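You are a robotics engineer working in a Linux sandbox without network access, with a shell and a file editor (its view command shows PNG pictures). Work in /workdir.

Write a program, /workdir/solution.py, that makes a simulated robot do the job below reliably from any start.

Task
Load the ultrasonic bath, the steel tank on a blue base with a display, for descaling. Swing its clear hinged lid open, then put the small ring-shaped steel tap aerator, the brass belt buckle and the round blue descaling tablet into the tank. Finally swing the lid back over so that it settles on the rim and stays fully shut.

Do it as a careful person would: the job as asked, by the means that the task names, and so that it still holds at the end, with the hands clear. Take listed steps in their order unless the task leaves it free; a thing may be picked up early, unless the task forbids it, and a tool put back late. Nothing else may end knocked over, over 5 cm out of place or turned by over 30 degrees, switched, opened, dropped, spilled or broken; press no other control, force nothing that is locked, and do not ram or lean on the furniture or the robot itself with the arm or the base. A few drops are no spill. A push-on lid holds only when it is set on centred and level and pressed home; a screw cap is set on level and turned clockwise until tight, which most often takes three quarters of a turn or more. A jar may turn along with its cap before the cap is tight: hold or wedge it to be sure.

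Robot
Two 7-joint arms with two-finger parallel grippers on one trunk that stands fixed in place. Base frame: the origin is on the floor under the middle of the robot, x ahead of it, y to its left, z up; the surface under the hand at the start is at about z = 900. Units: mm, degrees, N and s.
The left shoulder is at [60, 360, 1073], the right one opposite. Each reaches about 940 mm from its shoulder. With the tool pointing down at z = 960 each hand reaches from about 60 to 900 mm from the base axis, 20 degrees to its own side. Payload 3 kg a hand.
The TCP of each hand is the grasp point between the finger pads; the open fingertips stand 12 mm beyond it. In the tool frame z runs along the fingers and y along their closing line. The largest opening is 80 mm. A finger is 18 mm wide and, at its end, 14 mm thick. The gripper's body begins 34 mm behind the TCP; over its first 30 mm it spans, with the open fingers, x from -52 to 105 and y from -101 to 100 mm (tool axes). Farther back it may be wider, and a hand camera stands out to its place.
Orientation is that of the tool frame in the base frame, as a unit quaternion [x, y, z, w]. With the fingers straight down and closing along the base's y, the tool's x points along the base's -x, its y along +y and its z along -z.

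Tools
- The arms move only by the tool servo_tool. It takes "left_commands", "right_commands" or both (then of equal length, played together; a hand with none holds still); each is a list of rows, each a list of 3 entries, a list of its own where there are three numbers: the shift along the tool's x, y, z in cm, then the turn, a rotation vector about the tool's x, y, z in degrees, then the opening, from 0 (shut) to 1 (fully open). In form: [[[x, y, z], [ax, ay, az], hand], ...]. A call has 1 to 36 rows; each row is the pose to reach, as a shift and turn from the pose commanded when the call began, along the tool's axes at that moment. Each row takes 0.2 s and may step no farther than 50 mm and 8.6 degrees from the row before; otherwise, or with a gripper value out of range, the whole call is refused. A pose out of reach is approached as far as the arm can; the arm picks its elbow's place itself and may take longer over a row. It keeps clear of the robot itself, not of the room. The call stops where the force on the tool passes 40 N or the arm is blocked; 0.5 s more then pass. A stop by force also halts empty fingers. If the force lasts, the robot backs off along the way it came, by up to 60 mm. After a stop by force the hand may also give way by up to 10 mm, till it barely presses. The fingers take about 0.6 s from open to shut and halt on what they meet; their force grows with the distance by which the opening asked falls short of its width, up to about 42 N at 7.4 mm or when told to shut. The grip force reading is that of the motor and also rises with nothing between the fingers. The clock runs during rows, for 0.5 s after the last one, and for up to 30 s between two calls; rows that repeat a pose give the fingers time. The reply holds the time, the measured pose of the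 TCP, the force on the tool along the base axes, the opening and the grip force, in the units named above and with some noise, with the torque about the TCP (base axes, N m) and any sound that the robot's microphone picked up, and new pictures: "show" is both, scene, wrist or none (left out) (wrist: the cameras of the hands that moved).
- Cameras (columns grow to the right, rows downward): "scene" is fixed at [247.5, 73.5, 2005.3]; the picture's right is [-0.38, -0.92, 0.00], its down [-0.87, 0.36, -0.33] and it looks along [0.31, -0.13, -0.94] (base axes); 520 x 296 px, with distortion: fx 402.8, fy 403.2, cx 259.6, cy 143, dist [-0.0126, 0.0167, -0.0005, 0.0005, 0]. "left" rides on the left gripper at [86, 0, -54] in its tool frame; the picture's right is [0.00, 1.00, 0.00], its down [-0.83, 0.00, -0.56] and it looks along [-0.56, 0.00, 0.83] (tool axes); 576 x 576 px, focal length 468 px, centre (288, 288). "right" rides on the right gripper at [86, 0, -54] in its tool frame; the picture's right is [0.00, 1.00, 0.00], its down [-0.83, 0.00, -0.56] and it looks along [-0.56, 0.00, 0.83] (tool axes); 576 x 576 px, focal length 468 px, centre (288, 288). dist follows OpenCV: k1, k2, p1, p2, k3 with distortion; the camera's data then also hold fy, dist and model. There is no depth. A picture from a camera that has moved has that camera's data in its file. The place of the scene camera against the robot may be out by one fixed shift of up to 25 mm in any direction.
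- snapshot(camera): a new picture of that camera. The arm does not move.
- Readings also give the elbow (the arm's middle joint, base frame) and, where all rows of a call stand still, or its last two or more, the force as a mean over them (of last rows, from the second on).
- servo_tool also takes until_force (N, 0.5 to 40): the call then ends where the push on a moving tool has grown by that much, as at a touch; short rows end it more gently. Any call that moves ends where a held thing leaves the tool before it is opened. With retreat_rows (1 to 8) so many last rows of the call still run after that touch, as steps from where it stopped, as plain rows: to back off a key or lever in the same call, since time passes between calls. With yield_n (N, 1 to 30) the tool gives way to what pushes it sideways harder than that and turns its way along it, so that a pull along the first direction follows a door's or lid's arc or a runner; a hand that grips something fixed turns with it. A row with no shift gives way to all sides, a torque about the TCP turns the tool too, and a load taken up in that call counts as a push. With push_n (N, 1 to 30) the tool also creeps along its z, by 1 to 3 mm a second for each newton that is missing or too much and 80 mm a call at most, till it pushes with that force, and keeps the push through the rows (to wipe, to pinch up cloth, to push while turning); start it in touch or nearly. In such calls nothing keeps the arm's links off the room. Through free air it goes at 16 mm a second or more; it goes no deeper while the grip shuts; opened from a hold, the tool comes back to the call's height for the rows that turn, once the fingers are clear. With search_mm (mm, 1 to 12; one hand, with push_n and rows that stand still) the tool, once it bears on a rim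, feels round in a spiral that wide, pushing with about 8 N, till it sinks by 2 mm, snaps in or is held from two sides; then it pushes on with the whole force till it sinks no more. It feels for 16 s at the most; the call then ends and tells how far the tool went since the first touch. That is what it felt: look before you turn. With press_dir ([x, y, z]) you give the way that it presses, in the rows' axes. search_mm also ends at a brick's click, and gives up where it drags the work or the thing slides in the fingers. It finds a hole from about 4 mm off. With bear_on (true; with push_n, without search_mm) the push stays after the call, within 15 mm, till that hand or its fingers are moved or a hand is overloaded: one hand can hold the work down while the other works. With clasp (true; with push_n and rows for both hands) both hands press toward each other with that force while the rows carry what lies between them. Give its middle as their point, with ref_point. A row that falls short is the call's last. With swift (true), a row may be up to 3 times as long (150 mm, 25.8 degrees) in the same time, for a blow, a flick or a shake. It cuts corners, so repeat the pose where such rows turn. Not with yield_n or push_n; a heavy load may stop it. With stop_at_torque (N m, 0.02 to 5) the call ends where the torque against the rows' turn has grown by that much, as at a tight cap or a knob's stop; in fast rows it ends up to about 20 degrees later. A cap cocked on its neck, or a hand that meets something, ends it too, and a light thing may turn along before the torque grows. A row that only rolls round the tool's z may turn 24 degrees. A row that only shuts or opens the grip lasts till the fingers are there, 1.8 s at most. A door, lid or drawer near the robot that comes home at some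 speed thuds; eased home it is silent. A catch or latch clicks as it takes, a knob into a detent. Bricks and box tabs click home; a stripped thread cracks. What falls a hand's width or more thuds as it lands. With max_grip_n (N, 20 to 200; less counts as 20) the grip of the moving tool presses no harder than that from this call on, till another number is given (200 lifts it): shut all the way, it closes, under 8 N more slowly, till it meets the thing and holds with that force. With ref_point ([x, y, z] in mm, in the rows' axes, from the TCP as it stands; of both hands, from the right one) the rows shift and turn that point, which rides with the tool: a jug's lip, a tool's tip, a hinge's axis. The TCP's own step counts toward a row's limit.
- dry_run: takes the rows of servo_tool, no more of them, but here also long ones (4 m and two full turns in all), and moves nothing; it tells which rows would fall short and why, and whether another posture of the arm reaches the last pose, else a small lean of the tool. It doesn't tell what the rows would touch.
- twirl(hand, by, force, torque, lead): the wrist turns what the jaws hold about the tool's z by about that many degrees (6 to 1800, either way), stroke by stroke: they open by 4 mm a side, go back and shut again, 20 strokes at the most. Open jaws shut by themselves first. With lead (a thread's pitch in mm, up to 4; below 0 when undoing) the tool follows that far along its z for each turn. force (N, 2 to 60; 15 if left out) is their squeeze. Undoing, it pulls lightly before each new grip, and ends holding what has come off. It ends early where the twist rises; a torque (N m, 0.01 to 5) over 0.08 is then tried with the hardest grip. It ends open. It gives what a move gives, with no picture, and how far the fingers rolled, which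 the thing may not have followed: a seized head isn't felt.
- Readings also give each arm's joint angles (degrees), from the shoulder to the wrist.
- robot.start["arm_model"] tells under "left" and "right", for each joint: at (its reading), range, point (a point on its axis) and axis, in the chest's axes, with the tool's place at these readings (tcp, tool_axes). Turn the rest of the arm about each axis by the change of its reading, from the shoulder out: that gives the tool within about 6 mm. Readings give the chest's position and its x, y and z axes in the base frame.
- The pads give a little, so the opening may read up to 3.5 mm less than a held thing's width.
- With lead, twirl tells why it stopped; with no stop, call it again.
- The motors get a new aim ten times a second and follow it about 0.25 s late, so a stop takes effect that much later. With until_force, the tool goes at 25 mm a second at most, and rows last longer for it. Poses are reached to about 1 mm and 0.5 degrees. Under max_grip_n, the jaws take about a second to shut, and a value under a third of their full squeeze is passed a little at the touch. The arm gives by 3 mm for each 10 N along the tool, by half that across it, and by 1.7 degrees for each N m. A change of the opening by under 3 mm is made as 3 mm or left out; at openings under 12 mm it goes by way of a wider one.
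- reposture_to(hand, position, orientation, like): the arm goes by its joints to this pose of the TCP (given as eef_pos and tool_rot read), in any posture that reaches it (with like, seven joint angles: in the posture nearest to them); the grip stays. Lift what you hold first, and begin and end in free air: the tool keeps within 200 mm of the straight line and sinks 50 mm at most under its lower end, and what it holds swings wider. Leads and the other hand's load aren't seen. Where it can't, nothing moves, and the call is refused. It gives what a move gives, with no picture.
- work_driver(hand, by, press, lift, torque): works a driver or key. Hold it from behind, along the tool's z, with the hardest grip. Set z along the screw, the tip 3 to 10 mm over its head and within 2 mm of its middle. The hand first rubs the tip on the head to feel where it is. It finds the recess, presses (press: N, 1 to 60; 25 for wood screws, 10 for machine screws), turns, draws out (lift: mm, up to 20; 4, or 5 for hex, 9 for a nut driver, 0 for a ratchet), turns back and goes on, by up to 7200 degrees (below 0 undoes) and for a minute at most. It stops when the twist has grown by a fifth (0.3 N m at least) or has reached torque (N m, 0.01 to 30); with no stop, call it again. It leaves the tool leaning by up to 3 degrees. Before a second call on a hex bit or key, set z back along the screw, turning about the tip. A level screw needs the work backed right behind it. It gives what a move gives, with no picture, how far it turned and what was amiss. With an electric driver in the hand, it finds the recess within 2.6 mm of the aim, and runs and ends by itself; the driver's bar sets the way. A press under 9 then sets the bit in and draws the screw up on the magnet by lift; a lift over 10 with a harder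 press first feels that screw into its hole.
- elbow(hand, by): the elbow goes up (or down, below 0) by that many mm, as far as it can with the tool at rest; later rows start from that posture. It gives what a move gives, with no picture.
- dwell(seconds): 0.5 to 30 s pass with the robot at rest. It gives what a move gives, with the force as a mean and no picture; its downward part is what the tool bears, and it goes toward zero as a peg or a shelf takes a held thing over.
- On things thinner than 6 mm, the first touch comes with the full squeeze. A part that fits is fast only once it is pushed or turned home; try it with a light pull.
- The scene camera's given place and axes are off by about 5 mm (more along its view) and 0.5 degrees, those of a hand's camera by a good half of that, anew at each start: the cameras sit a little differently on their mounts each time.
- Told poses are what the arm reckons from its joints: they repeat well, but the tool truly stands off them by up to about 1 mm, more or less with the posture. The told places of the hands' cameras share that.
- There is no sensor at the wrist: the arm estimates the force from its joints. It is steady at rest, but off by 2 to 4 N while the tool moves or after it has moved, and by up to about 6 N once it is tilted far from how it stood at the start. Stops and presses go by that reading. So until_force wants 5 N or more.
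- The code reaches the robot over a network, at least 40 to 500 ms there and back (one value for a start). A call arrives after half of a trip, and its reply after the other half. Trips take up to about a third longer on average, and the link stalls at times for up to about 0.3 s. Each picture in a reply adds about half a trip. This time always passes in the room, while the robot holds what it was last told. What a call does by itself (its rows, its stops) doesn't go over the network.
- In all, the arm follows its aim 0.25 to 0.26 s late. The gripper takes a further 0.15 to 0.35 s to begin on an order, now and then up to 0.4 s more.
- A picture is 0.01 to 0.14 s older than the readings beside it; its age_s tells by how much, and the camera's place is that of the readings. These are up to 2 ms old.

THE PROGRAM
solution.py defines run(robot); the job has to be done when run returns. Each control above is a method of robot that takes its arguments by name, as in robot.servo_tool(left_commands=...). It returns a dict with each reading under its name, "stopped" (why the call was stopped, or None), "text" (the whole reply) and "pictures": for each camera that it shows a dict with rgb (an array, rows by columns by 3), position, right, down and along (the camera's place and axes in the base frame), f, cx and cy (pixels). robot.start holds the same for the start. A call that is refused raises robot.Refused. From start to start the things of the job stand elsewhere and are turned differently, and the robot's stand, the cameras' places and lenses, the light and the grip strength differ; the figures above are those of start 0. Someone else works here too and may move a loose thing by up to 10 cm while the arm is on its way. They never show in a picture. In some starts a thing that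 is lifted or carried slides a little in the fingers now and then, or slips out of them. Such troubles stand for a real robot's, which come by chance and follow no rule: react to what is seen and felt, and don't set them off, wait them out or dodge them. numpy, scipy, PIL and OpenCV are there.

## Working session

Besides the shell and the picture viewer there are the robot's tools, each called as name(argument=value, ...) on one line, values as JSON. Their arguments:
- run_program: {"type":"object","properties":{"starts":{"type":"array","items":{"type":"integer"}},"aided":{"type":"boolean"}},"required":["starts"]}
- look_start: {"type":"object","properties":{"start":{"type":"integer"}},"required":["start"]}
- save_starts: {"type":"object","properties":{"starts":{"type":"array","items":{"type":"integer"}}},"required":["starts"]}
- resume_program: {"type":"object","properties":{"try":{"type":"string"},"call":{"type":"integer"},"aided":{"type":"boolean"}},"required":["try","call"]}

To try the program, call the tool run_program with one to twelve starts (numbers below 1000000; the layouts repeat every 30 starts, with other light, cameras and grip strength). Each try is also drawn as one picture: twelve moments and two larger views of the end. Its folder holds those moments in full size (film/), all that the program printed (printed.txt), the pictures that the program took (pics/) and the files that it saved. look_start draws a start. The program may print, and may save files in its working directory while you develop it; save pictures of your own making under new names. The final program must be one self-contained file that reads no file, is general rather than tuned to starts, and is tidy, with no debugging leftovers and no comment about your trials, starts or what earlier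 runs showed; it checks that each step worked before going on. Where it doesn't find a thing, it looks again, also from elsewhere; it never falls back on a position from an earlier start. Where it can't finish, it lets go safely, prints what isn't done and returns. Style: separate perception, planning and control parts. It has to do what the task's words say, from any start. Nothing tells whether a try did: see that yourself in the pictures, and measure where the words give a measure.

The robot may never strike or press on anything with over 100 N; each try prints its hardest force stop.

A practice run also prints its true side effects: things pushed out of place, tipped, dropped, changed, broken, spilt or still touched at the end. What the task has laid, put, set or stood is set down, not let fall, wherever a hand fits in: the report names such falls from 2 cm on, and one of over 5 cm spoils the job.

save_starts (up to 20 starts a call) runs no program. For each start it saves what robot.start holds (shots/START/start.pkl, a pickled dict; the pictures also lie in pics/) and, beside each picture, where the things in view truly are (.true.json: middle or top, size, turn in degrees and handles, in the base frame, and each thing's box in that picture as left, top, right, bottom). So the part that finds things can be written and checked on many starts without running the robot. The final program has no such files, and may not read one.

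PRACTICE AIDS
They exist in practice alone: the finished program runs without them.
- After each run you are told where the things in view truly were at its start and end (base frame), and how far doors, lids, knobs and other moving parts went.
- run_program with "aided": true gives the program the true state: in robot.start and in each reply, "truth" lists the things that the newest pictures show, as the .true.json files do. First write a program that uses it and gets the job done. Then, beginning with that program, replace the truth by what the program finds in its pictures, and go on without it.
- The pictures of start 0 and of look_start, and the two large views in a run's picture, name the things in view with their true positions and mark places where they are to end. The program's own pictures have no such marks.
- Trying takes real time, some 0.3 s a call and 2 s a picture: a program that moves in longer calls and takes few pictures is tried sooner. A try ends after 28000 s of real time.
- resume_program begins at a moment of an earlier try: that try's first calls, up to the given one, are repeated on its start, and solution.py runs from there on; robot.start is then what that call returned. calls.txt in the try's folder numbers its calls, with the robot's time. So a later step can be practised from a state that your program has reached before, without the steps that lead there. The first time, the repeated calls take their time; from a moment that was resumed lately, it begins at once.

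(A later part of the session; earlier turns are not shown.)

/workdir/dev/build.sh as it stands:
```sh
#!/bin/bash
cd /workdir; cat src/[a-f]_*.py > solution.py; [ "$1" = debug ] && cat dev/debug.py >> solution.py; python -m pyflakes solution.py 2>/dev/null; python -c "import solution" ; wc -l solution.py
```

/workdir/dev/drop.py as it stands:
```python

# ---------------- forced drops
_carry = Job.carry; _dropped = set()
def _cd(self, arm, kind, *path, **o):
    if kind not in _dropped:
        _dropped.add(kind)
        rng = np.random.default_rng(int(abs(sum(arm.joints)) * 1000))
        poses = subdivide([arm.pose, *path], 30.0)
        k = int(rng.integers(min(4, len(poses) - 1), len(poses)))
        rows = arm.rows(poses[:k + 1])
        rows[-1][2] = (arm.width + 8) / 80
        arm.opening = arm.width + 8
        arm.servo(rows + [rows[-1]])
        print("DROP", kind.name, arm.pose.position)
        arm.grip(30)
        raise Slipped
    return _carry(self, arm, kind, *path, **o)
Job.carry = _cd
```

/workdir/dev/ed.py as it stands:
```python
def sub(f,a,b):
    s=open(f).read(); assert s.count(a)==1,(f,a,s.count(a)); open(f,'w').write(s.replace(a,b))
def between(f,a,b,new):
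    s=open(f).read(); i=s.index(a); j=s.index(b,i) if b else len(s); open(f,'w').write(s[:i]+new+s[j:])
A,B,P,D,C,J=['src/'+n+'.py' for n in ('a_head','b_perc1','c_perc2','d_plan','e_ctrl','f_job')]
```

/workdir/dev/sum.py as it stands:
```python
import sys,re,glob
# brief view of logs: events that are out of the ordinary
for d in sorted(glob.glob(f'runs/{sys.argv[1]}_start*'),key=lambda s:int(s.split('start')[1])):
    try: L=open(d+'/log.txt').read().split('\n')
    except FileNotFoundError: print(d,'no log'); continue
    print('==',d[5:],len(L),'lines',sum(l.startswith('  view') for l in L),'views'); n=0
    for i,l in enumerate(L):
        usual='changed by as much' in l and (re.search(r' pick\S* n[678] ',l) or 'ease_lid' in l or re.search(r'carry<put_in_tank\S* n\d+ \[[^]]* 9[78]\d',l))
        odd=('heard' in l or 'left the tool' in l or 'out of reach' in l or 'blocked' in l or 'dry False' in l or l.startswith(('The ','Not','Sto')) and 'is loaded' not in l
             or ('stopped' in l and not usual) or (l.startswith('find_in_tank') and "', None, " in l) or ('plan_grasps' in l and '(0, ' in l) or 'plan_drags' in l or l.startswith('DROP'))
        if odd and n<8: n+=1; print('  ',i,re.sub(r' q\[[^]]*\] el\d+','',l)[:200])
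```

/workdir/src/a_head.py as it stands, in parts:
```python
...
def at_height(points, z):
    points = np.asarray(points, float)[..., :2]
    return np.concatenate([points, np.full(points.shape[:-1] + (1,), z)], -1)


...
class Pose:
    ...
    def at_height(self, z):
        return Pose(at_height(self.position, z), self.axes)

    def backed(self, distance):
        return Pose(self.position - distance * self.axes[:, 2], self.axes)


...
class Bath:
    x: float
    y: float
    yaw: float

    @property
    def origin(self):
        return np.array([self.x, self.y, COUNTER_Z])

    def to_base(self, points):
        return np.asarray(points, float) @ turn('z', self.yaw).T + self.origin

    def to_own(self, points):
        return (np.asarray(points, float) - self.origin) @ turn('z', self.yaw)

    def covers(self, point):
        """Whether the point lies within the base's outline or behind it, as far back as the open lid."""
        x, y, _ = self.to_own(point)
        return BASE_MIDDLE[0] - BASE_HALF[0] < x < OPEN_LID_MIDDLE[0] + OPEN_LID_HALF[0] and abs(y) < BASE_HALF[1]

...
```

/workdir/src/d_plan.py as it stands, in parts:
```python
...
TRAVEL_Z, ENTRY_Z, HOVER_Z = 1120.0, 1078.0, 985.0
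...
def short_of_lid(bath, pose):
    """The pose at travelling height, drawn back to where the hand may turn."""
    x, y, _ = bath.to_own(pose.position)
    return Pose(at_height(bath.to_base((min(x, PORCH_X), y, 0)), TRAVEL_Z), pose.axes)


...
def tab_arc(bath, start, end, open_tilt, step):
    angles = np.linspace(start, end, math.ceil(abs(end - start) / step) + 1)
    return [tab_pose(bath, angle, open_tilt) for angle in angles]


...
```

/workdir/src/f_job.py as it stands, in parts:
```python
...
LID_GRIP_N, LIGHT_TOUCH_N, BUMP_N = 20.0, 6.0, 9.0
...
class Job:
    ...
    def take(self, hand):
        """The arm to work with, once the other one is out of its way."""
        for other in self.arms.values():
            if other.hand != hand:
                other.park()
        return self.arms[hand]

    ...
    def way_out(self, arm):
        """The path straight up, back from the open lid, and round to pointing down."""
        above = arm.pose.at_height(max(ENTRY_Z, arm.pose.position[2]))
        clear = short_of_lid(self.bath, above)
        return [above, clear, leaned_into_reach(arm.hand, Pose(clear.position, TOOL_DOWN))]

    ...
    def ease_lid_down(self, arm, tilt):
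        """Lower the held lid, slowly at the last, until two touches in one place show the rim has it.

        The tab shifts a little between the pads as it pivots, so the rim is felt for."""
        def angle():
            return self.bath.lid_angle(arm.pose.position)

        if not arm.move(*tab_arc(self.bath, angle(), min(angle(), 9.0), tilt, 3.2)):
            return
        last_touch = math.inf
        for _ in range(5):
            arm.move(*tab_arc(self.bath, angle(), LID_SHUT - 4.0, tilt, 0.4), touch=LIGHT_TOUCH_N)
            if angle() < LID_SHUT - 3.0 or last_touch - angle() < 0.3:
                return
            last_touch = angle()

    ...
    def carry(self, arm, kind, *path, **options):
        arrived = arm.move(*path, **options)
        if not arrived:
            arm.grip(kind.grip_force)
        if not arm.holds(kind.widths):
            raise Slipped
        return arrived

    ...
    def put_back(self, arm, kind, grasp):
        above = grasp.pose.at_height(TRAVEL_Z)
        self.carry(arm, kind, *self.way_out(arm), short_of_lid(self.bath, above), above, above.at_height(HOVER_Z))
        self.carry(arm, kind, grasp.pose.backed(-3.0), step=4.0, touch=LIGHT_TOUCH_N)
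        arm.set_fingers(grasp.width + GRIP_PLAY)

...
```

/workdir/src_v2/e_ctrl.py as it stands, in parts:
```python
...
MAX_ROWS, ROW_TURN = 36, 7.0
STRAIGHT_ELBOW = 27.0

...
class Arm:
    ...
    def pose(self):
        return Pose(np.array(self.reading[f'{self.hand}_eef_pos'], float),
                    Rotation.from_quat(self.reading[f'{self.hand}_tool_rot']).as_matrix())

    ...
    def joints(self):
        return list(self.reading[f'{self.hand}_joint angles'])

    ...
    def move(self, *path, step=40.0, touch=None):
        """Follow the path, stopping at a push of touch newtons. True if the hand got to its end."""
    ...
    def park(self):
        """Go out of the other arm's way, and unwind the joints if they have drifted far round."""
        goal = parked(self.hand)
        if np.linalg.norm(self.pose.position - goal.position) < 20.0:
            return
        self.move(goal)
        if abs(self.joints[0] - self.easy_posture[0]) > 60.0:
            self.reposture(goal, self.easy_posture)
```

View /workdir/view/m.jpg

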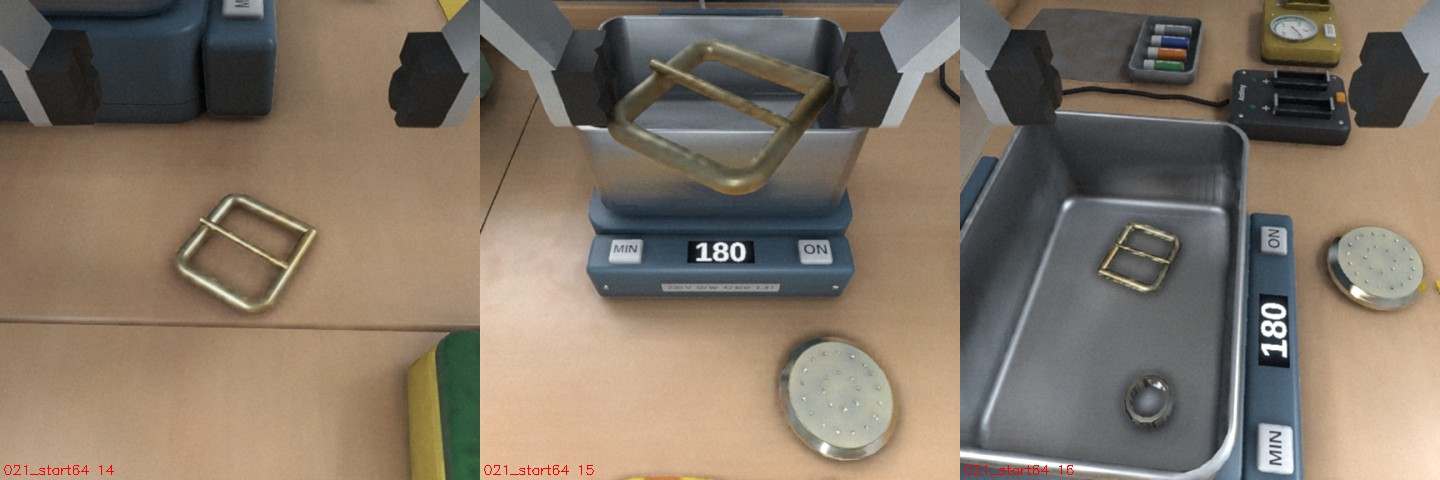

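```bash
cd /workdir && tail -22 runs/021_start68/log.txt | cut -c1-330; grep -n "swing_lid\|measure_lid" runs/021_start68/log.txt | head -12 | cut -c1-200; grep -h "ease_lid" runs/021_start6[479]/log.txt runs/021_start7[3-7]/log.txt | cut -c1-190
```

```text
find_bath (0.1s): (array([702.5,  24.2,  -1.8]), [779.0, 25.0, 1046.0])
measure_lid (0.1s): (None, 101.4)
  t246 l look_from<bath_views n6 [ 501.8   29.7 1300.3] [-1. 14.  0.] F[-0.4, -0.2, 2.0] w80.0 q[12 -8 25 96 -5 80 37] el1396 
  view 25
find_bath (0.1s): (array([700.8,  24.7,  -1.4]), [779.0, 25.0, 1046.0])
measure_lid (0.2s): (104.0, 101.4)
  t249 l face_tab<swing_lid n11 [ 743.3   23.9 1265.1] [-1. 50. -0.] F[-0.9, 0.1, 1.6] w80.0 q[ 12  16  20  86 -44  39  52] el1354 
  view 26
measure_lid (0.2s): (101.75, 101.4)
  t251 l move_tab<swing_lid n4 [ 783.6   22.8 1228.1] [-1. 50.  0.] F[-0.4, 0.7, 1.6] w80.0 q[ 13  24  18  80 -47  37  53] el1329 
  t253 l move_tab<swing_lid n7 [ 805.3   22.  1210.3] [-2. 50.  0.] F[0.2, 0.2, 1.2] w80.0 q[ 13  29  17  76 -47  36  52] el1313 
  t254 l set_fingers<grip<move_tab<swing_lid n3 [ 805.3   22.6 1209.2] [-2. 51.  0.] F[0.2, 0.9, 1.1] w59.8 q[ 14  28  17  77 -48  36  53] el1313 
  t261 l ease_lid_down<move_tab<swing_lid n31 [ 611.5   25.1 1068.5] [-2. 63.  0.] F[-2.0, -0.6, -0.4] w59.8 q[ -35   18   74  124 -111   43  117] el1367 
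  t262 l ease_lid_down<move_tab<swing_lid n35 [ 612.2   26.3 1068.7] [-2. 64.  0.] F[-0.1, -4.6, 0.8] w59.8 q[ -35   17   74  124 -111   43  117] el1368 ["stopped in row 3 (left hand): the force on the tool changed by as much as was asked; the commanded pose now lies on the row's line, as far along as the tool got"]
  t264 l ease_lid_down<move_tab<swing_lid n36 [ 612.4   26.9 1069. ] [-2. 64.  0.] F[-2.7, -1.8, 1.3] w59.8 q[ -36   17   74  124 -111   42  117] el1368 ["stopped in row 3 (left hand): the force on the tool changed by as much as was asked; the commanded pose now lies on the row's line, as far along as the tool got"]
  t265 l set_fingers<move_tab<swing_lid n3 [ 613.1   27.9 1068.9] [-1. 64.  0.] F[0.0, -1.8, 1.3] w79.8 q[ -35   17   74  124 -111   43  117] el1368 ['heard: thud']
  t267 l face_tab<swing_lid n5 [ 532.4   29.1 1108.6] [-0. 64. -1.] F[0.3, -1.1, 3.7] w79.8 q[ -70   22  116  136 -105   51  114] el1380 
  view 27
measure_lid (0.3s): (0.0, -0.0)
  t270 l swing_lid n11 [ 535.5   28.6 1134.3] [-2.  0.  0.] F[-0.2, -0.7, -0.5] w79.8 q[-40  36  93 103 -36  82  58] el1333 
  t273 l park<stand_clear n12 [ 390.1  401.  1249.9] [ 0.  0. -0.] F[0.0, -0.6, -1.0] w79.8 q[-102   71  141  124  -41  114   43] el1238 
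The bath is loaded and its lid is shut.
11:measure_lid (0.1s): (0.25, -0.0)
12:  t14 l face_tab<swing_lid n11 [ 528.4   29.7 1080.9] [-0. 65. -0.] F[-1.8, -1.1, 1.9] w80.0 q[-48 -50  80 145 -27  -9  81] el1285 
14:measure_lid (0.3s): (0.5, -0.0)
15:  t16 l move_tab<swing_lid n4 [ 582.6   29.7 1056.5] [-0. 65. -0.] F[0.6, -2.3, 2.1] w80.0 q[-63 -52  89 137 -26 -13  81] el1268 
16:  t18 l move_tab<swing_lid n7 [ 609.3   28.5 1044.4] [-0. 65. -0.] F[0.0, -0.6, 2.5] w80.0 q[-70 -53  94 133 -25 -15  81] el1258 
17:  t20 l set_fingers<grip<move_tab<swing_lid n3 [ 609.6   29.2 1044.4] [-1. 65.  0.] F[-0.1, 1.9, 2.9] w60.0 q[-70 -53  94 133 -25 -15  81] el1257 
18:  t27 l move_tab<swing_lid n34 [ 805.8   25.8 1210.2] [-1. 50.  0.] F[-0.9, 3.1, 5.5] w59.8 q[-124  -33  140   79   -2   29   30] el1305 
19:  t29 l set_fingers<move_tab<swing_lid n3 [ 805.6   25.8 1210.2] [-1. 50.  0.] F[-1.0, -0.7, 3.4] w79.8 q[-124  -33  139   79   -2   28   30] el1305 
20:  t31 l face_tab<swing_lid n5 [ 734.8   25.5 1264.6] [-1. 51.  0.] F[-1.2, -1.4, 1.2] w79.8 q[-107  -20  128   91  -12   31   37] el1353 
22:measure_lid (0.2s): (101.5, 100.6)
23:  t34 l swing_lid n9 [ 534.1   29.  1135.2] [-1.  0. -0.] F[-0.2, -0.5, 1.7] w79.8 q[-96  -5 130 105   4  72  32] el1384 
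144:  t240 r park<take<swing_lid n14 [ 391.2 -400.7 1251.8] [ 0. -0. -0.] F[-2.6, 0.0, -1.7] w79.6 q[ 10 -40 -11 128  -7  92   1] el1366 
  t261 l ease_lid_down<move_tab<swing_lid n32 [ 611.7   81.2 1067.8] [ 0. 64. -0.] F[2.1, 0.7, -0.2] w60.1 q[111  42 -84 139   6 -17  43] el1302 
  t266 l ease_lid_down<move_tab<swing_lid n35 [ 610.    81.1 1047. ] [-0. 65.  0.] F[6.2, 0.2, 0.9] w59.8 q[108  46 -80 140   8 -20  45] el1285 ["stopped in row 22 (left hand): the force on 
  t268 l ease_lid_down<move_tab<swing_lid n17 [ 609.1   81.1 1046.8] [-0. 65.  0.] F[2.8, 1.9, 1.5] w59.8 q[108  45 -80 140   8 -20  45] el1286 ["stopped in row 5 (left hand): the force on t
  t240 l ease_lid_down<move_tab<swing_lid n32 [ 662.9   27.3 1067.8] [-0. 64.  0.] F[0.6, 0.9, 0.6] w60.2 q[100  46 -74 124  10 -10  42] el1274 
  t246 l ease_lid_down<move_tab<swing_lid n35 [ 661.9   27.7 1046.8] [-0. 65.  0.] F[0.8, -1.7, 1.1] w60.2 q[ 98  49 -72 125  12 -13  43] el1262 ["stopped in row 23 (left hand): the force on
  t248 l ease_lid_down<move_tab<swing_lid n17 [ 661.7   27.8 1046.7] [-0. 65.  0.] F[0.0, -0.4, 1.1] w60.2 q[ 98  49 -72 125  12 -13  43] el1262 ["stopped in row 5 (left hand): the force on 
  t259 l ease_lid_down<move_tab<swing_lid n32 [ 611.7   26.9 1067.9] [-0. 64.  0.] F[-2.3, -2.4, -1.1] w59.9 q[ -31   14   69  124 -108   42  118] el1371 
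  t265 l ease_lid_down<move_tab<swing_lid n35 [ 610.    27.8 1046.7] [ 0. 65. -0.] F[-1.6, -0.2, -0.1] w59.9 q[ -37   26   78  126 -118   53  119] el1349 ["stopped in row 24 (left hand): the
  t266 l ease_lid_down<move_tab<swing_lid n17 [ 610.    27.9 1046.7] [-0. 65. -0.] F[-2.0, 0.2, -0.9] w59.9 q[ -37   26   78  126 -118   53  119] el1349 ["stopped in row 5 (left hand): the f
  t275 l ease_lid_down<move_tab<swing_lid n31 [ 610.4   79.5 1067.5] [ 0. 64.  0.] F[-2.9, -1.1, 1.4] w59.8 q[111  43 -84 139   3 -17  46] el1299 
  t281 l ease_lid_down<move_tab<swing_lid n35 [ 609.4   79.5 1042.8] [ 0. 65.  0.] F[-0.7, -1.2, 1.3] w59.8 q[108  47 -80 140   6 -20  48] el1280 ["stopped in row 26 (left hand): the force o
  t283 l ease_lid_down<move_tab<swing_lid n13 [ 609.5   79.7 1042.8] [ 0. 65.  0.] F[-1.0, -1.4, 0.7] w59.8 q[108  46 -80 140   5 -20  48] el1281 ["stopped in row 4 (left hand): the force on
  t249 l ease_lid_down<move_tab<swing_lid n32 [ 661.2   29.4 1067.4] [ 0. 64.  0.] F[-1.8, -1.6, -2.1] w59.8 q[100  47 -78 125  -6 -11  57] el1276 
  t254 l ease_lid_down<move_tab<swing_lid n35 [ 659.3   29.3 1047. ] [-0. 65.  0.] F[-1.2, -0.8, -0.2] w59.8 q[100  50 -76 126  -4 -13  59] el1259 ["stopped in row 22 (left hand): the force 
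  t255 l ease_lid_down<move_tab<swing_lid n17 [ 659.1   29.2 1047. ] [-0. 65.  0.] F[0.9, 0.8, -0.7] w59.8 q[100  50 -76 126  -4 -13  59] el1260 ["stopped in row 4 (left hand): the force on 
  t234 l ease_lid_down<move_tab<swing_lid n32 [ 658.2   77.9 1067.9] [ 1. 63.  0.] F[2.4, -0.1, 0.2] w59.9 q[ -29   15   58  121 -112   35  118] el1368 
  t239 l ease_lid_down<move_tab<swing_lid n35 [ 656.8   79.6 1047.5] [-0. 66.  0.] F[2.3, 1.1, 2.0] w59.9 q[ -39   25   72  123 -122   44  119] el1348 ["stopped in row 22 (left hand): the fo
  t240 l ease_lid_down<move_tab<swing_lid n17 [ 656.9   79.6 1047.5] [-0. 65.  0.] F[2.2, 1.4, 1.9] w59.9 q[ -39   25   72  123 -121   44  118] el1348 ["stopped in row 4 (left hand): the for
  t542 l ease_lid_down<move_tab<swing_lid n32 [ 662.6   30.4 1067.9] [ 0. 64. -0.] F[0.3, 3.1, 1.1] w59.8 q[100  47 -78 125  -4 -11  56] el1276 
  t547 l ease_lid_down<move_tab<swing_lid n35 [ 661.4   30.6 1045.7] [ 0. 65.  0.] F[0.6, 2.5, 2.8] w59.8 q[ 99  50 -76 126  -3 -13  58] el1259 ["stopped in row 24 (left hand): the force on 
  t548 l ease_lid_down<move_tab<swing_lid n16 [ 660.9   30.4 1045.7] [ 0. 65.  0.] F[3.2, 3.1, 1.7] w59.8 q[ 99  50 -76 126  -2 -13  58] el1259 ["stopped in row 3 (left hand): the force on t
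```

```bash
cd /workdir && python - <<'E'
import sys; sys.path.insert(0,'dev')
from ed import *
sub(J,'''        """The arm to work with, once the other one is out of its way."""
        for other in self.arms.values():
            if other.hand != hand:
                other.park()
''','''        """The arm to work with, in an easy posture and with the other one out of its way."""
        for arm in self.arms.values():
            if arm.hand != hand or arm.winding > WOUND_UP:
                arm.park()
''')
sub(C,"STRAIGHT_ELBOW = 27.0","STRAIGHT_ELBOW, WOUND_UP = 27.0, 50.0")
sub(C,'''    @property
    def width(self):''','''    @property
    def winding(self):
        """How far the first joint has drifted round, toward the end of its range."""
        return abs(self.joints[0] - self.easy_posture[0])

    @property
    def width(self):''')
sub(C,"if abs(self.joints[0] - self.easy_posture[0]) > 60.0:","if self.winding > WOUND_UP / 2:")
sub(J,'''        self.carry(arm, kind, *self.way_out(arm), short_of_lid(self.bath, above), above, above.at_height(HOVER_Z))
        self.carry(arm, kind, grasp.pose.backed(-3.0), step=4.0, touch=LIGHT_TOUCH_N)
''','''        self.carry(arm, kind, *self.way_out(arm))
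        self.carry(arm, kind, short_of_lid(self.bath, above), above, above.at_height(HOVER_Z))
        self.carry(arm, kind, arm.pose.at_height(grasp.pose.position[2] - 3.0), step=4.0, touch=LIGHT_TOUCH_N)
''')
sub(J,'''        if not arm.move(*tab_arc(self.bath, angle(), min(angle(), 9.0), tilt, 3.2)):
            return
''','''        low, lower = min(angle(), 9.0), min(angle(), 4.0)
        if not arm.move(*tab_arc(self.bath, angle(), low, tilt, 3.2), *tab_arc(self.bath, low, lower, tilt, 0.8)):
            return
''')
E
dev/build.sh debug
```

```text
1312 solution.py
```

run_program(starts=[77,68,78,90], aided=true)

```text
start 77: the program ran to its end; ended at 262 s after 117 calls; force stops 0; side effects: none; picture: runs/022_start77/film.png
truly, at the start (base frame, mm): ultrasonic bath lid middle [745.0, 30.0, 1041.0], turned to -0.0 degrees (shut 0.0, open 105.0); tap aerator middle [412.0, 220.0, 908.0], turned 38.0 degrees; ultrasonic bath top [750.0, 30.0, 954.0], turned -90.0 degrees; brass belt buckle middle [575.0, 177.0, 904.0], turned 81.0 degrees; descaling tablet middle [393.0, -181.0, 908.0], turned -154.0 degrees; battery charger refresh button middle [575.0, -250.0, 925.0], slid to -0.0 (shut 0.0, open 3.0)
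truly, at the end (base frame, mm): ultrasonic bath lid middle [743.0, 30.0, 1041.0], turned to -0.0 degrees (shut 0.0, open 105.0); ultrasonic bath top [748.0, 30.0, 954.0], turned -90.0 degrees; brass belt buckle middle [730.0, -17.0, 958.0], turned 89.0 degrees; descaling tablet middle [753.0, 62.0, 962.0], turned -155.0 degrees; nail brush middle [510.0, 510.0, 917.0], turned -75.0 degrees; battery tester button middle [576.0, -384.0, 927.0], slid to -0.0 (shut 0.0, open 3.0); sponge middle [550.0, 300.0, 916.0]; wind-up torch crank middle [567.0, -608.0, 966.0], turned to 0.0 degrees (shut 0.0, open 360.0); battery tester middle [610.0, -410.0, 919.0], turned -90.0 degrees; battery charger refresh button middle [575.0, -250.0, 925.0], slid to -0.0 (shut 0.0, open 3.0); wind-up torch switch switch middle [609.0, -551.0, 941.0], turned to -0.0 degrees (shut 0.0, open 20.0); wind-up torch middle [601.0, -585.0, 920.0], turned -104.0 degrees; battery charger middle [630.0, -250.0, 918.0], turned -90.0 degrees
truly, parts that move: ultrasonic bath lid turns from 0 (shut) to 105 (open) degrees: -0 at the start, -0 to 102.3 on the way, -0 at the end; battery charger refresh button slides from 0 (shut) to 3 (open) mm: -0 at the start, -0 to -0 on the way, -0 at the end; battery tester button slides from 0 (shut) to 3 (open) mm: -0 at the start, -0 to -0 on the way, -0 at the end; ultrasonic bath time button slides from 0 (shut) to 3 (open) mm: -0 at the start, -0 to -0 on the way, -0 at the end; ultrasonic bath start button slides from 0 (shut) to 3 (open) mm: -0 at the start, -0 to -0 on the way, -0 at the end; left top drawer slides from 0 (shut) to 380 (open) mm: 0 at the start, 0 to 0 on the way, 0 at the end; crank washer crank turns from 0 (shut) to 360 (open) degrees: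 0 at the start, 0 to 0 on the way, 0 at the end; middle top drawer slides from 0 (shut) to 380 (open) mm: 0 at the start, 0 to 0 on the way, 0 at the end
The bath is loaded and its lid is shut.

start 68: the program ran to its end; ended at 282 s after 127 calls; force stops 0; side effects: none; picture: runs/022_start68/film.png
truly, at the start (base frame, mm): ultrasonic bath lid middle [695.0, 30.0, 1041.0], turned to -0.0 degrees (shut 0.0, open 105.0); tap aerator middle [616.0, 229.0, 908.0], turned -5.0 degrees; ultrasonic bath top [700.0, 30.0, 954.0], turned -90.0 degrees; brass belt buckle middle [505.0, 200.0, 904.0], turned 8.0 degrees; descaling tablet middle [288.0, -91.0, 908.0], turned 107.0 degrees; sponge middle [500.0, 300.0, 916.0]
truly, at the end (base frame, mm): ultrasonic bath lid middle [690.0, 26.0, 1041.0], turned to -0.0 degrees (shut 0.0, open 105.0); ultrasonic bath top [695.0, 26.0, 954.0], turned -91.0 degrees; brass belt buckle middle [677.0, -22.0, 958.0], turned 89.0 degrees; descaling tablet middle [697.0, 61.0, 962.0], turned 16.0 degrees; battery tester button middle [526.0, -384.0, 927.0], slid to -0.0 (shut 0.0, open 3.0); sponge middle [500.0, 300.0, 916.0]; wind-up torch crank middle [517.0, -608.0, 966.0], turned to 0.0 degrees (shut 0.0, open 360.0); battery tester middle [560.0, -410.0, 919.0], turned -90.0 degrees; battery charger refresh button middle [525.0, -250.0, 925.0], slid to -0.0 (shut 0.0, open 3.0); wind-up torch switch switch middle [559.0, -551.0, 941.0], turned to -0.0 degrees (shut 0.0, open 20.0); wind-up torch middle [551.0, -585.0, 920.0], turned -104.0 degrees; battery charger middle [580.0, -250.0, 918.0], turned -90.0 degrees
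truly, parts that move: ultrasonic bath lid turns from 0 (shut) to 105 (open) degrees: -0 at the start, -0 to 101.6 on the way, -0 at the end; battery charger refresh button slides from 0 (shut) to 3 (open) mm: -0 at the start, -0 to -0 on the way, -0 at the end; battery tester button slides from 0 (shut) to 3 (open) mm: -0 at the start, -0 to -0 on the way, -0 at the end; ultrasonic bath time button slides from 0 (shut) to 3 (open) mm: -0 at the start, -0 to -0 on the way, -0 at the end; ultrasonic bath start button slides from 0 (shut) to 3 (open) mm: -0 at the start, -0 to -0 on the way, -0 at the end; left top drawer slides from 0 (shut) to 380 (open) mm: 0 at the start, 0 to 0 on the way, 0 at the end; wind-up torch crank turns from 0 (shut) to 360 (open) degrees: 0 at the start, 0 to 0 on the way, 0 at the end; wind-up torch switch switch turns from 0 (shut) to 20 (open) degrees: -0 at the start, -0 to -0 on the way, -0 at the end
The bath is loaded and its lid is shut.

start 78: the program ran to its end; ended at 298 s after 120 calls; force stops 0; side effects: none; picture: runs/022_start78/film.png
truly, at the start (base frame, mm): ultrasonic bath lid middle [695.0, 30.0, 1041.0], turned to -0.0 degrees (shut 0.0, open 105.0); tap aerator middle [560.0, 203.0, 908.0], turned 136.0 degrees; ultrasonic bath top [700.0, 30.0, 954.0], turned -90.0 degrees; brass belt buckle middle [502.0, 88.0, 904.0], turned -55.0 degrees; descaling tablet middle [354.0, -262.0, 908.0], turned 150.0 degrees
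truly, at the end (base frame, mm): ultrasonic bath lid middle [692.0, 31.0, 1041.0], turned to -0.0 degrees (shut 0.0, open 105.0); tap aerator middle [671.0, 85.0, 962.0], turned -179.0 degrees; ultrasonic bath top [697.0, 31.0, 954.0], turned -90.0 degrees; brass belt buckle middle [678.0, -17.0, 958.0], turned -90.0 degrees; descaling tablet middle [699.0, 64.0, 962.0], turned 152.0 degrees; battery tester button middle [526.0, -384.0, 927.0], slid to -0.0 (shut 0.0, open 3.0); nail brush middle [460.0, 510.0, 917.0], turned -75.0 degrees; sponge middle [500.0, 300.0, 916.0]; wind-up torch crank middle [517.0, -608.0, 966.0], turned to 0.0 degrees (shut 0.0, open 360.0); battery tester middle [560.0, -410.0, 919.0], turned -90.0 degrees; battery charger refresh button middle [525.0, -250.0, 925.0], slid to -0.0 (shut 0.0, open 3.0); wind-up torch switch switch middle [559.0, -551.0, 941.0], turned to -0.0 degrees (shut 0.0, open 20.0); wind-up torch middle [551.0, -585.0, 920.0], turned -104.0 degrees; battery charger middle [580.0, -250.0, 918.0], turned -90.0 degrees; yellow sponge middle [640.0, 510.0, 916.0]
truly, parts that move: ultrasonic bath lid turns from 0 (shut) to 105 (open) degrees: -0 at the start, -0 to 102.3 on the way, -0 at the end; battery charger refresh button slides from 0 (shut) to 3 (open) mm: -0 at the start, -0 to -0 on the way, -0 at the end; battery tester button slides from 0 (shut) to 3 (open) mm: -0 at the start, -0 to -0 on the way, -0 at the end; wind-up torch crank turns from 0 (shut) to 360 (open) degrees: 0 at the start, 0 to 0 on the way, 0 at the end; wind-up torch switch switch turns from 0 (shut) to 20 (open) degrees: -0 at the start, -0 to -0 on the way, -0 at the end; ultrasonic bath time button slides from 0 (shut) to 3 (open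) mm: -0 at the start, -0 to -0 on the way, -0 at the end; ultrasonic bath start button slides from 0 (shut) to 3 (open) mm: -0 at the start, -0 to -0 on the way, -0 at the end; left top drawer slides from 0 (shut) to 380 (open) mm: 0 at the start, 0 to 0 on the way, 0 at the end
The bath is loaded and its lid is shut.

start 90: the program ran to its end; ended at 264 s after 119 calls; force stops 0; side effects: none; picture: runs/022_start90/film.png
truly, at the start (base frame, mm): ultrasonic bath lid middle [745.0, 80.0, 1041.0], turned to -0.0 degrees (shut 0.0, open 105.0); tap aerator middle [782.0, 240.0, 908.0], turned 102.0 degrees; ultrasonic bath top [750.0, 80.0, 954.0], turned -90.0 degrees; brass belt buckle middle [561.0, 100.0, 904.0], turned -70.0 degrees; descaling tablet middle [415.0, -225.0, 908.0], turned 170.0 degrees
truly, at the end (base frame, mm): ultrasonic bath lid middle [742.0, 81.0, 1041.0], turned to -0.0 degrees (shut 0.0, open 105.0); tap aerator middle [721.0, 137.0, 962.0], turned 178.0 degrees; ultrasonic bath top [748.0, 81.0, 954.0], turned -90.0 degrees; brass belt buckle middle [730.0, 34.0, 958.0], turned -89.0 degrees; descaling tablet middle [752.0, 116.0, 962.0], turned 172.0 degrees; wind-up torch crank middle [567.0, -558.0, 966.0], turned to 0.0 degrees (shut 0.0, open 360.0); sponge middle [550.0, 350.0, 916.0]; battery tester button middle [576.0, -334.0, 927.0], slid to -0.0 (shut 0.0, open 3.0); nail brush middle [510.0, 560.0, 917.0], turned -75.0 degrees; wind-up torch switch switch middle [609.0, -501.0, 941.0], turned to -0.0 degrees (shut 0.0, open 20.0); battery tester middle [610.0, -360.0, 919.0], turned -90.0 degrees; wind-up torch middle [601.0, -535.0, 920.0], turned -104.0 degrees; battery charger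 refresh button middle [575.0, -200.0, 925.0], slid to -0.0 (shut 0.0, open 3.0); yellow duster middle [387.0, 118.0, 901.0], its own corners [[256.0, 235.0, 901.0], [268.0, -4.0, 901.0], [510.0, 6.0, 901.0], [498.0, 245.0, 901.0]], 100% lying open
truly, parts that move: ultrasonic bath lid turns from 0 (shut) to 105 (open) degrees: -0 at the start, -0 to 101.6 on the way, -0 at the end; battery charger refresh button slides from 0 (shut) to 3 (open) mm: -0 at the start, -0 to -0 on the way, -0 at the end; battery tester button slides from 0 (shut) to 3 (open) mm: -0 at the start, -0 to -0 on the way, -0 at the end; wind-up torch switch switch turns from 0 (shut) to 20 (open) degrees: -0 at the start, -0 to -0 on the way, -0 at the end; ultrasonic bath time button slides from 0 (shut) to 3 (open) mm: -0 at the start, -0 to -0 on the way, -0 at the end; ultrasonic bath start button slides from 0 (shut) to 3 (open) mm: -0 at the start, -0 to -0 on the way, -0 at the end; crank washer crank turns from 0 (shut) to 360 (open) degrees: 0 at the start, 0 to 0 on the way, 0 at the end; wind-up torch crank turns from 0 (shut) to 360 (open) degrees: 0 at the start, 0 to 0 on the way, 0 at the end
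The bath is loaded and its lid is shut.
```

```bash
cd /workdir && python dev/sum.py 022; grep -h "ease_lid" runs/022_*/log.txt | cut -c1-170; grep -h "park" runs/022_start77/log.txt | cut -c1-170; dev/build.sh debug; cat dev/drop.py >> solution.py
```

```text
== 022_start68 169 lines 28 views
== 022_start77 155 lines 24 views
== 022_start78 158 lines 25 views
== 022_start90 157 lines 25 views
  t262 l ease_lid_down<move_tab<swing_lid n36 [ 610.2   27.3 1062.7] [-1. 64.  1.] F[0.0, -2.4, 2.8] w59.8 q[ -34   18   73  125 -112   44  118] el1367 
  t264 l ease_lid_down<move_tab<swing_lid n5 [ 609.9   27.3 1053.5] [-1. 65.  0.] F[0.9, -1.9, 3.7] w59.8 q[ -37   23   77  126 -116   49  118] el1356 
  t266 l ease_lid_down<move_tab<swing_lid n22 [ 609.   28. 1052.] [-1. 65.  0.] F[1.3, -2.5, 3.1] w59.8 q[ -38   24   78  126 -116   50  118] el1354 ["stopped in row 6 (l
  t267 l ease_lid_down<move_tab<swing_lid n21 [ 609.4   27.7 1052. ] [-1. 65.  0.] F[0.7, -0.6, 3.3] w59.8 q[ -37   24   78  126 -116   50  118] el1354 ["stopped in row 3
  t241 l ease_lid_down<move_tab<swing_lid n36 [ 661.2   29.5 1062.5] [ 0. 64.  0.] F[1.0, 2.3, 0.7] w59.8 q[  -4   15   37  116 -109   36  119] el1360 
  t243 l ease_lid_down<move_tab<swing_lid n5 [ 660.2   30.3 1053.6] [-0. 65.  0.] F[2.1, 0.4, 1.7] w59.8 q[ -15   19   50  116 -113   40  119] el1354 
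  t246 l ease_lid_down<move_tab<swing_lid n23 [ 660.1   30.2 1045.4] [-0. 65.  0.] F[1.6, 1.8, -0.6] w59.8 q[ -22   24   59  117 -116   44  118] el1345 ["stopped in row 1
  t248 l ease_lid_down<move_tab<swing_lid n15 [ 660.    30.3 1045.4] [-0. 65.  0.] F[0.8, 2.6, -0.8] w59.8 q[ -23   25   60  117 -117   45  118] el1343 ["stopped in row 5
  t274 l ease_lid_down<move_tab<swing_lid n36 [ 609.    31.3 1063.6] [-1. 64.  1.] F[-2.7, -2.3, -2.0] w59.9 q[ -35   17   74  125 -111   44  119] el1369 
  t275 l ease_lid_down<move_tab<swing_lid n5 [ 608.4   31.2 1053.6] [-0. 64.  0.] F[-2.4, 3.5, -1.9] w59.9 q[ -37   22   77  126 -114   49  119] el1359 
  t277 l ease_lid_down<move_tab<swing_lid n23 [ 608.3   30.6 1053. ] [-0. 64.  0.] F[-2.2, 2.0, -2.5] w59.9 q[ -37   23   78  126 -115   50  118] el1357 ["stopped in row 
  t280 l ease_lid_down<move_tab<swing_lid n22 [ 608.2   30.9 1046.4] [-0. 65.  0.] F[-2.2, 3.2, -2.6] w59.9 q[ -38   26   79  127 -118   53  119] el1349 ["stopped in row 
  t282 l ease_lid_down<move_tab<swing_lid n16 [ 608.1   30.8 1046.4] [-0. 65.  0.] F[-2.0, 4.1, -2.8] w59.9 q[ -38   27   80  127 -118   54  118] el1347 ["stopped in row 
  t244 l ease_lid_down<move_tab<swing_lid n36 [ 657.3   79.9 1063.2] [-0. 64.  0.] F[-1.7, 1.5, 0.9] w59.8 q[ -33   17   63  121 -115   37  119] el1365 
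  t246 l ease_lid_down<move_tab<swing_lid n5 [ 656.7   80.7 1054. ] [-0. 65.  0.] F[-2.3, -2.1, 1.7] w59.8 q[ -37   21   68  122 -119   40  119] el1357 
  t249 l ease_lid_down<move_tab<swing_lid n23 [ 656.7   80.7 1043.4] [-0. 65.  0.] F[-2.8, 0.1, 0.5] w59.8 q[ -39   25   71  123 -122   44  119] el1348 ["stopped in row 1
  t250 l ease_lid_down<move_tab<swing_lid n14 [ 656.7   80.7 1043.4] [-0. 65.  0.] F[-2.9, 0.4, 0.9] w59.8 q[ -39   26   72  123 -122   45  118] el1346 ["stopped in row 5
  t2 l park<take<look_round<locate_bath n9 [ 389.5  400.2 1249.7] [ 0. -0. -0.] F[0.5, 0.1, 0.0] w80.0 q[  8 -41 -10 129  -6  91   0] el1366 
  t7 r park<take<locate_bath n7 [ 389.1 -400.1 1249.4] [ 0. -0. -0.] F[0.3, -0.4, 0.1] w80.0 q[  4 -40  -7 129  -5  91  -2] el1367 
  t39 l park<take<look_round<survey n12 [ 390.2  400.3 1250.2] [-0.  0.  0.] F[0.3, 1.8, 0.1] w80.0 q[ 60 -58 -36 126 -31 104  30] el1297 
  t46 r park<take<look_round<survey n7 [ 389.3 -399.4 1249.5] [-0.  0.  0.] F[0.2, 1.1, 0.1] w80.0 q[  3 -40  -7 129  -4  91  -2] el1367 
  t166 l park<take<look_at<spot_near n13 [ 389.5  398.9 1252.1] [-0. -0. -0.] F[-0.9, 0.6, 1.5] w80.0 q[-10 -40   2 128   1  91  -8] el1369 
  t218 r park<take<swing_lid n15 [ 389.8 -399.9 1250.9] [-0. -0.  0.] F[-0.4, 1.1, 0.2] w79.5 q[ -5 -40  -1 129  -1  91  -6] el1369 
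  t257 l park<stand_clear n12 [ 388.2  398.6 1251.3] [0. 0. 0.] F[-0.9, 0.2, -0.3] w80.0 q[-102   70  141  124  -40  115   43] el1242 
1312 solution.py
```

run_program(starts=[39,40,44,47], aided=true)

```text
start 39: the program ran to its end; ended at 499 s after 221 calls; force stops 1, the hardest at 40 N; side effects: none; picture: runs/023_start39/film.png
truly, at the start (base frame, mm): ultrasonic bath lid middle [695.0, 30.0, 1041.0], turned to -0.0 degrees (shut 0.0, open 105.0); tap aerator middle [484.0, 227.0, 908.0], turned 72.0 degrees; ultrasonic bath top [700.0, 30.0, 954.0], turned -90.0 degrees; brass belt buckle middle [515.0, 103.0, 904.0], turned -118.0 degrees; descaling tablet middle [437.0, -193.0, 908.0], turned 52.0 degrees; battery charger refresh button middle [525.0, -250.0, 925.0], slid to -0.0 (shut 0.0, open 3.0)
truly, at the end (base frame, mm): ultrasonic bath lid middle [695.0, 27.0, 1041.0], turned to -0.0 degrees (shut 0.0, open 105.0); ultrasonic bath top [700.0, 27.0, 954.0], turned -91.0 degrees; brass belt buckle middle [683.0, -20.0, 958.0], turned -90.0 degrees; descaling tablet middle [702.0, 59.0, 962.0], turned 51.0 degrees; battery tester button middle [526.0, -384.0, 927.0], slid to -0.0 (shut 0.0, open 3.0); nail brush middle [460.0, 510.0, 917.0], turned -75.0 degrees; sponge middle [500.0, 300.0, 916.0]; wind-up torch crank middle [517.0, -608.0, 966.0], turned to 0.0 degrees (shut 0.0, open 360.0); battery tester middle [560.0, -410.0, 919.0], turned -90.0 degrees; battery charger refresh button middle [525.0, -250.0, 925.0], slid to -0.0 (shut 0.0, open 3.0); wind-up torch switch switch middle [559.0, -551.0, 941.0], turned to -0.0 degrees (shut 0.0, open 20.0); wind-up torch middle [551.0, -585.0, 920.0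], turned -104.0 degrees; battery charger middle [580.0, -250.0, 918.0], turned -90.0 degrees; yellow sponge middle [640.0, 510.0, 916.0]
truly, parts that move: ultrasonic bath lid turns from 0 (shut) to 105 (open) degrees: -0 at the start, -0 to 101.7 on the way, -0 at the end; battery charger refresh button slides from 0 (shut) to 3 (open) mm: -0 at the start, -0 to -0 on the way, -0 at the end; battery tester button slides from 0 (shut) to 3 (open) mm: -0 at the start, -0 to -0 on the way, -0 at the end; wind-up torch crank turns from 0 (shut) to 360 (open) degrees: 0 at the start, 0 to 0 on the way, 0 at the end; wind-up torch switch switch turns from 0 (shut) to 20 (open) degrees: -0 at the start, -0 to -0 on the way, -0 at the end; ultrasonic bath time button slides from 0 (shut) to 3 (open) mm: -0 at the start, -0 to -0 on the way, -0 at the end; ultrasonic bath start button slides from 0 (shut) to 3 (open) mm: -0 at the start, -0 to -0 on the way, -0 at the end; left top drawer slides from 0 (shut) to 380 (open) mm: 0 at the start, 0 to 0 on the way, 0 at the end
The tap aerator slipped out of the fingers.
The belt buckle slipped out of the fingers.
The descaling tablet slipped out of the fingers.
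The bath is loaded and its lid is shut.

start 40: the program ran to its end; ended at 372 s after 175 calls; force stops 0; side effects: none; picture: runs/023_start40/film.png
truly, at the start (base frame, mm): ultrasonic bath lid middle [695.0, -20.0, 1041.0], turned to -0.0 degrees (shut 0.0, open 105.0); tap aerator middle [416.0, 170.0, 908.0], turned 135.0 degrees; ultrasonic bath top [700.0, -20.0, 954.0], turned -90.0 degrees; brass belt buckle middle [311.0, -137.0, 904.0], turned -90.0 degrees; descaling tablet middle [476.0, -290.0, 908.0], turned -82.0 degrees
truly, at the end (base frame, mm): ultrasonic bath lid middle [696.0, -22.0, 1041.0], turned to -0.0 degrees (shut 0.0, open 105.0); tap aerator middle [671.0, 36.0, 962.0], turned 178.0 degrees; ultrasonic bath top [701.0, -22.0, 954.0], turned -90.0 degrees; brass belt buckle middle [680.0, -70.0, 958.0], turned 0.0 degrees; descaling tablet middle [704.0, 18.0, 962.0], turned -82.0 degrees; nail brush middle [460.0, 460.0, 917.0], turned -75.0 degrees; battery tester button middle [526.0, -434.0, 927.0], slid to -0.0 (shut 0.0, open 3.0); battery charger refresh button middle [525.0, -300.0, 925.0], slid to -0.0 (shut 0.0, open 3.0); sponge middle [500.0, 250.0, 916.0]; battery tester middle [560.0, -460.0, 919.0], turned -90.0 degrees; battery charger middle [580.0, -300.0, 918.0], turned -90.0 degrees; wind-up torch crank middle [518.0, -658.0, 966.0], turned to 0.0 degrees (shut 0.0, open 360.0); wind-up torch switch switch middle [559.0, -601.0, 941.0], turned to -0.0 degrees (shut 0.0, open 20.0); yellow sponge middle [640.0, 460.0, 916.0]; wind-up torch middle [551.0, -635.0, 920.0], turned -104.0 degrees
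truly, parts that move: ultrasonic bath lid turns from 0 (shut) to 105 (open) degrees: -0 at the start, -0 to 102.1 on the way, -0 at the end; battery charger refresh button slides from 0 (shut) to 3 (open) mm: -0 at the start, -0 to -0 on the way, -0 at the end; ultrasonic bath start button slides from 0 (shut) to 3 (open) mm: -0 at the start, -0 to -0 on the way, -0 at the end; ultrasonic bath time button slides from 0 (shut) to 3 (open) mm: -0 at the start, -0 to -0 on the way, -0 at the end; left top drawer slides from 0 (shut) to 380 (open) mm: 0 at the start, 0 to 0 on the way, 0 at the end; crank washer crank turns from 0 (shut) to 360 (open) degrees: 0 at the start, 0 to 0 on the way, 0 at the end; battery tester button slides from 0 (shut) to 3 (open) mm: -0 at the start, -0 to -0 on the way, -0 at the end; wind-up torch crank turns from 0 (shut) to 360 (open) degrees: 0 at the start, 0 to 0 on the way, 0 at the end
The tap aerator slipped out of the fingers.
The belt buckle slipped out of the fingers.
The descaling tablet slipped out of the fingers.
The bath is loaded and its lid is shut.

start 44: the program ran to its end; ended at 438 s after 206 calls; force stops 0; side effects: none; picture: runs/023_start44/film.png
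truly, at the start (base frame, mm): ultrasonic bath lid middle [745.0, 30.0, 1041.0], turned to -0.0 degrees (shut 0.0, open 105.0); tap aerator middle [617.0, 214.0, 908.0], turned -38.0 degrees; brass belt buckle middle [578.0, 63.0, 904.0], turned -86.0 degrees; descaling tablet middle [463.0, -104.0, 908.0], turned 117.0 degrees
truly, at the end (base frame, mm): ultrasonic bath lid middle [741.0, 28.0, 1041.0], turned to -0.0 degrees (shut 0.0, open 105.0); brass belt buckle middle [730.0, -21.0, 958.0], turned -89.0 degrees; descaling tablet middle [749.0, 60.0, 962.0], turned 27.0 degrees; nail brush middle [510.0, 510.0, 917.0], turned -75.0 degrees; battery tester button middle [576.0, -384.0, 927.0], slid to -0.0 (shut 0.0, open 3.0); sponge middle [550.0, 300.0, 916.0]; wind-up torch crank middle [568.0, -608.0, 966.0], turned to 0.0 degrees (shut 0.0, open 360.0); battery tester middle [610.0, -410.0, 919.0], turned -90.0 degrees; battery charger refresh button middle [575.0, -250.0, 925.0], slid to -0.0 (shut 0.0, open 3.0); wind-up torch switch switch middle [609.0, -551.0, 941.0], turned to -0.0 degrees (shut 0.0, open 20.0); wind-up torch middle [601.0, -585.0, 920.0], turned -104.0 degrees; battery charger middle [630.0, -250.0, 918.0], turned -90.0 degrees
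truly, parts that move: ultrasonic bath lid turns from 0 (shut) to 105 (open) degrees: -0 at the start, -0 to 103.1 on the way, -0 at the end; battery charger refresh button slides from 0 (shut) to 3 (open) mm: -0 at the start, -0 to -0 on the way, -0 at the end; battery tester button slides from 0 (shut) to 3 (open) mm: -0 at the start, -0 to -0 on the way, -0 at the end; wind-up torch crank turns from 0 (shut) to 360 (open) degrees: 0 at the start, 0 to 0 on the way, 0 at the end; wind-up torch switch switch turns from 0 (shut) to 20 (open) degrees: -0 at the start, -0 to -0 on the way, -0 at the end; ultrasonic bath start button slides from 0 (shut) to 3 (open) mm: -0 at the start, -0 to -0 on the way, -0 at the end; ultrasonic bath time button slides from 0 (shut) to 3 (open) mm: -0 at the start, -0 to -0 on the way, -0 at the end; crank washer crank turns from 0 (shut) to 360 (open) degrees: 0 at the start, 0 to 0 on the way, 0 at the end
The tap aerator slipped out of the fingers.
The belt buckle slipped out of the fingers.
The descaling tablet slipped out of the fingers.
The bath is loaded and its lid is shut.

start 47: the program ran to its end; ended at 366 s after 164 calls; force stops 0; side effects: none; picture: runs/023_start47/film.png
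truly, at the start (base frame, mm): ultrasonic bath lid middle [745.0, 30.0, 1041.0], turned to -0.0 degrees (shut 0.0, open 105.0); tap aerator middle [412.0, 220.0, 908.0], turned 38.0 degrees; ultrasonic bath top [750.0, 30.0, 954.0], turned -90.0 degrees; brass belt buckle middle [575.0, 177.0, 904.0], turned 81.0 degrees; descaling tablet middle [393.0, -181.0, 908.0], turned -154.0 degrees; sponge middle [550.0, 300.0, 916.0]
truly, at the end (base frame, mm): ultrasonic bath lid middle [739.0, 31.0, 1041.0], turned to -0.0 degrees (shut 0.0, open 105.0); tap aerator middle [717.0, 87.0, 962.0], turned 170.0 degrees; ultrasonic bath top [744.0, 31.0, 954.0], turned -89.0 degrees; brass belt buckle middle [726.0, -16.0, 958.0], turned 90.0 degrees; descaling tablet middle [747.0, 70.0, 962.0], turned -153.0 degrees; battery tester button middle [576.0, -384.0, 927.0], slid to -0.0 (shut 0.0, open 3.0); sponge middle [550.0, 300.0, 916.0]; wind-up torch crank middle [567.0, -608.0, 966.0], turned to 0.0 degrees (shut 0.0, open 360.0); battery tester middle [610.0, -410.0, 919.0], turned -90.0 degrees; battery charger refresh button middle [575.0, -250.0, 925.0], slid to -0.0 (shut 0.0, open 3.0); wind-up torch switch switch middle [609.0, -551.0, 941.0], turned to -0.0 degrees (shut 0.0, open 20.0); wind-up torch middle [601.0, -585.0, 920.0], turned -104.0 degrees; battery charger middle [630.0, -250.0, 918.0], turned -90.0 degrees
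truly, parts that move: ultrasonic bath lid turns from 0 (shut) to 105 (open) degrees: -0 at the start, -0 to 102.3 on the way, -0 at the end; battery charger refresh button slides from 0 (shut) to 3 (open) mm: -0 at the start, -0 to -0 on the way, -0 at the end; battery tester button slides from 0 (shut) to 3 (open) mm: -0 at the start, -0 to -0 on the way, -0 at the end; wind-up torch crank turns from 0 (shut) to 360 (open) degrees: 0 at the start, 0 to 0 on the way, 0 at the end; wind-up torch switch switch turns from 0 (shut) to 20 (open) degrees: -0 at the start, -0 to -0 on the way, -0 at the end; ultrasonic bath time button slides from 0 (shut) to 3 (open) mm: -0 at the start, -0 to -0 on the way, -0 at the end; ultrasonic bath start button slides from 0 (shut) to 3 (open) mm: -0 at the start, -0 to -0 on the way, -0 at the end; tea towel holder bottom arm turns from 0 (shut) to 80 (open) degrees: 8 at the start, 8 to 8 on the way, 8 at the end
The tap aerator slipped out of the fingers.
The belt buckle slipped out of the fingers.
The descaling tablet slipped out of the fingers.
The bath is loaded and its lid is shut.
```

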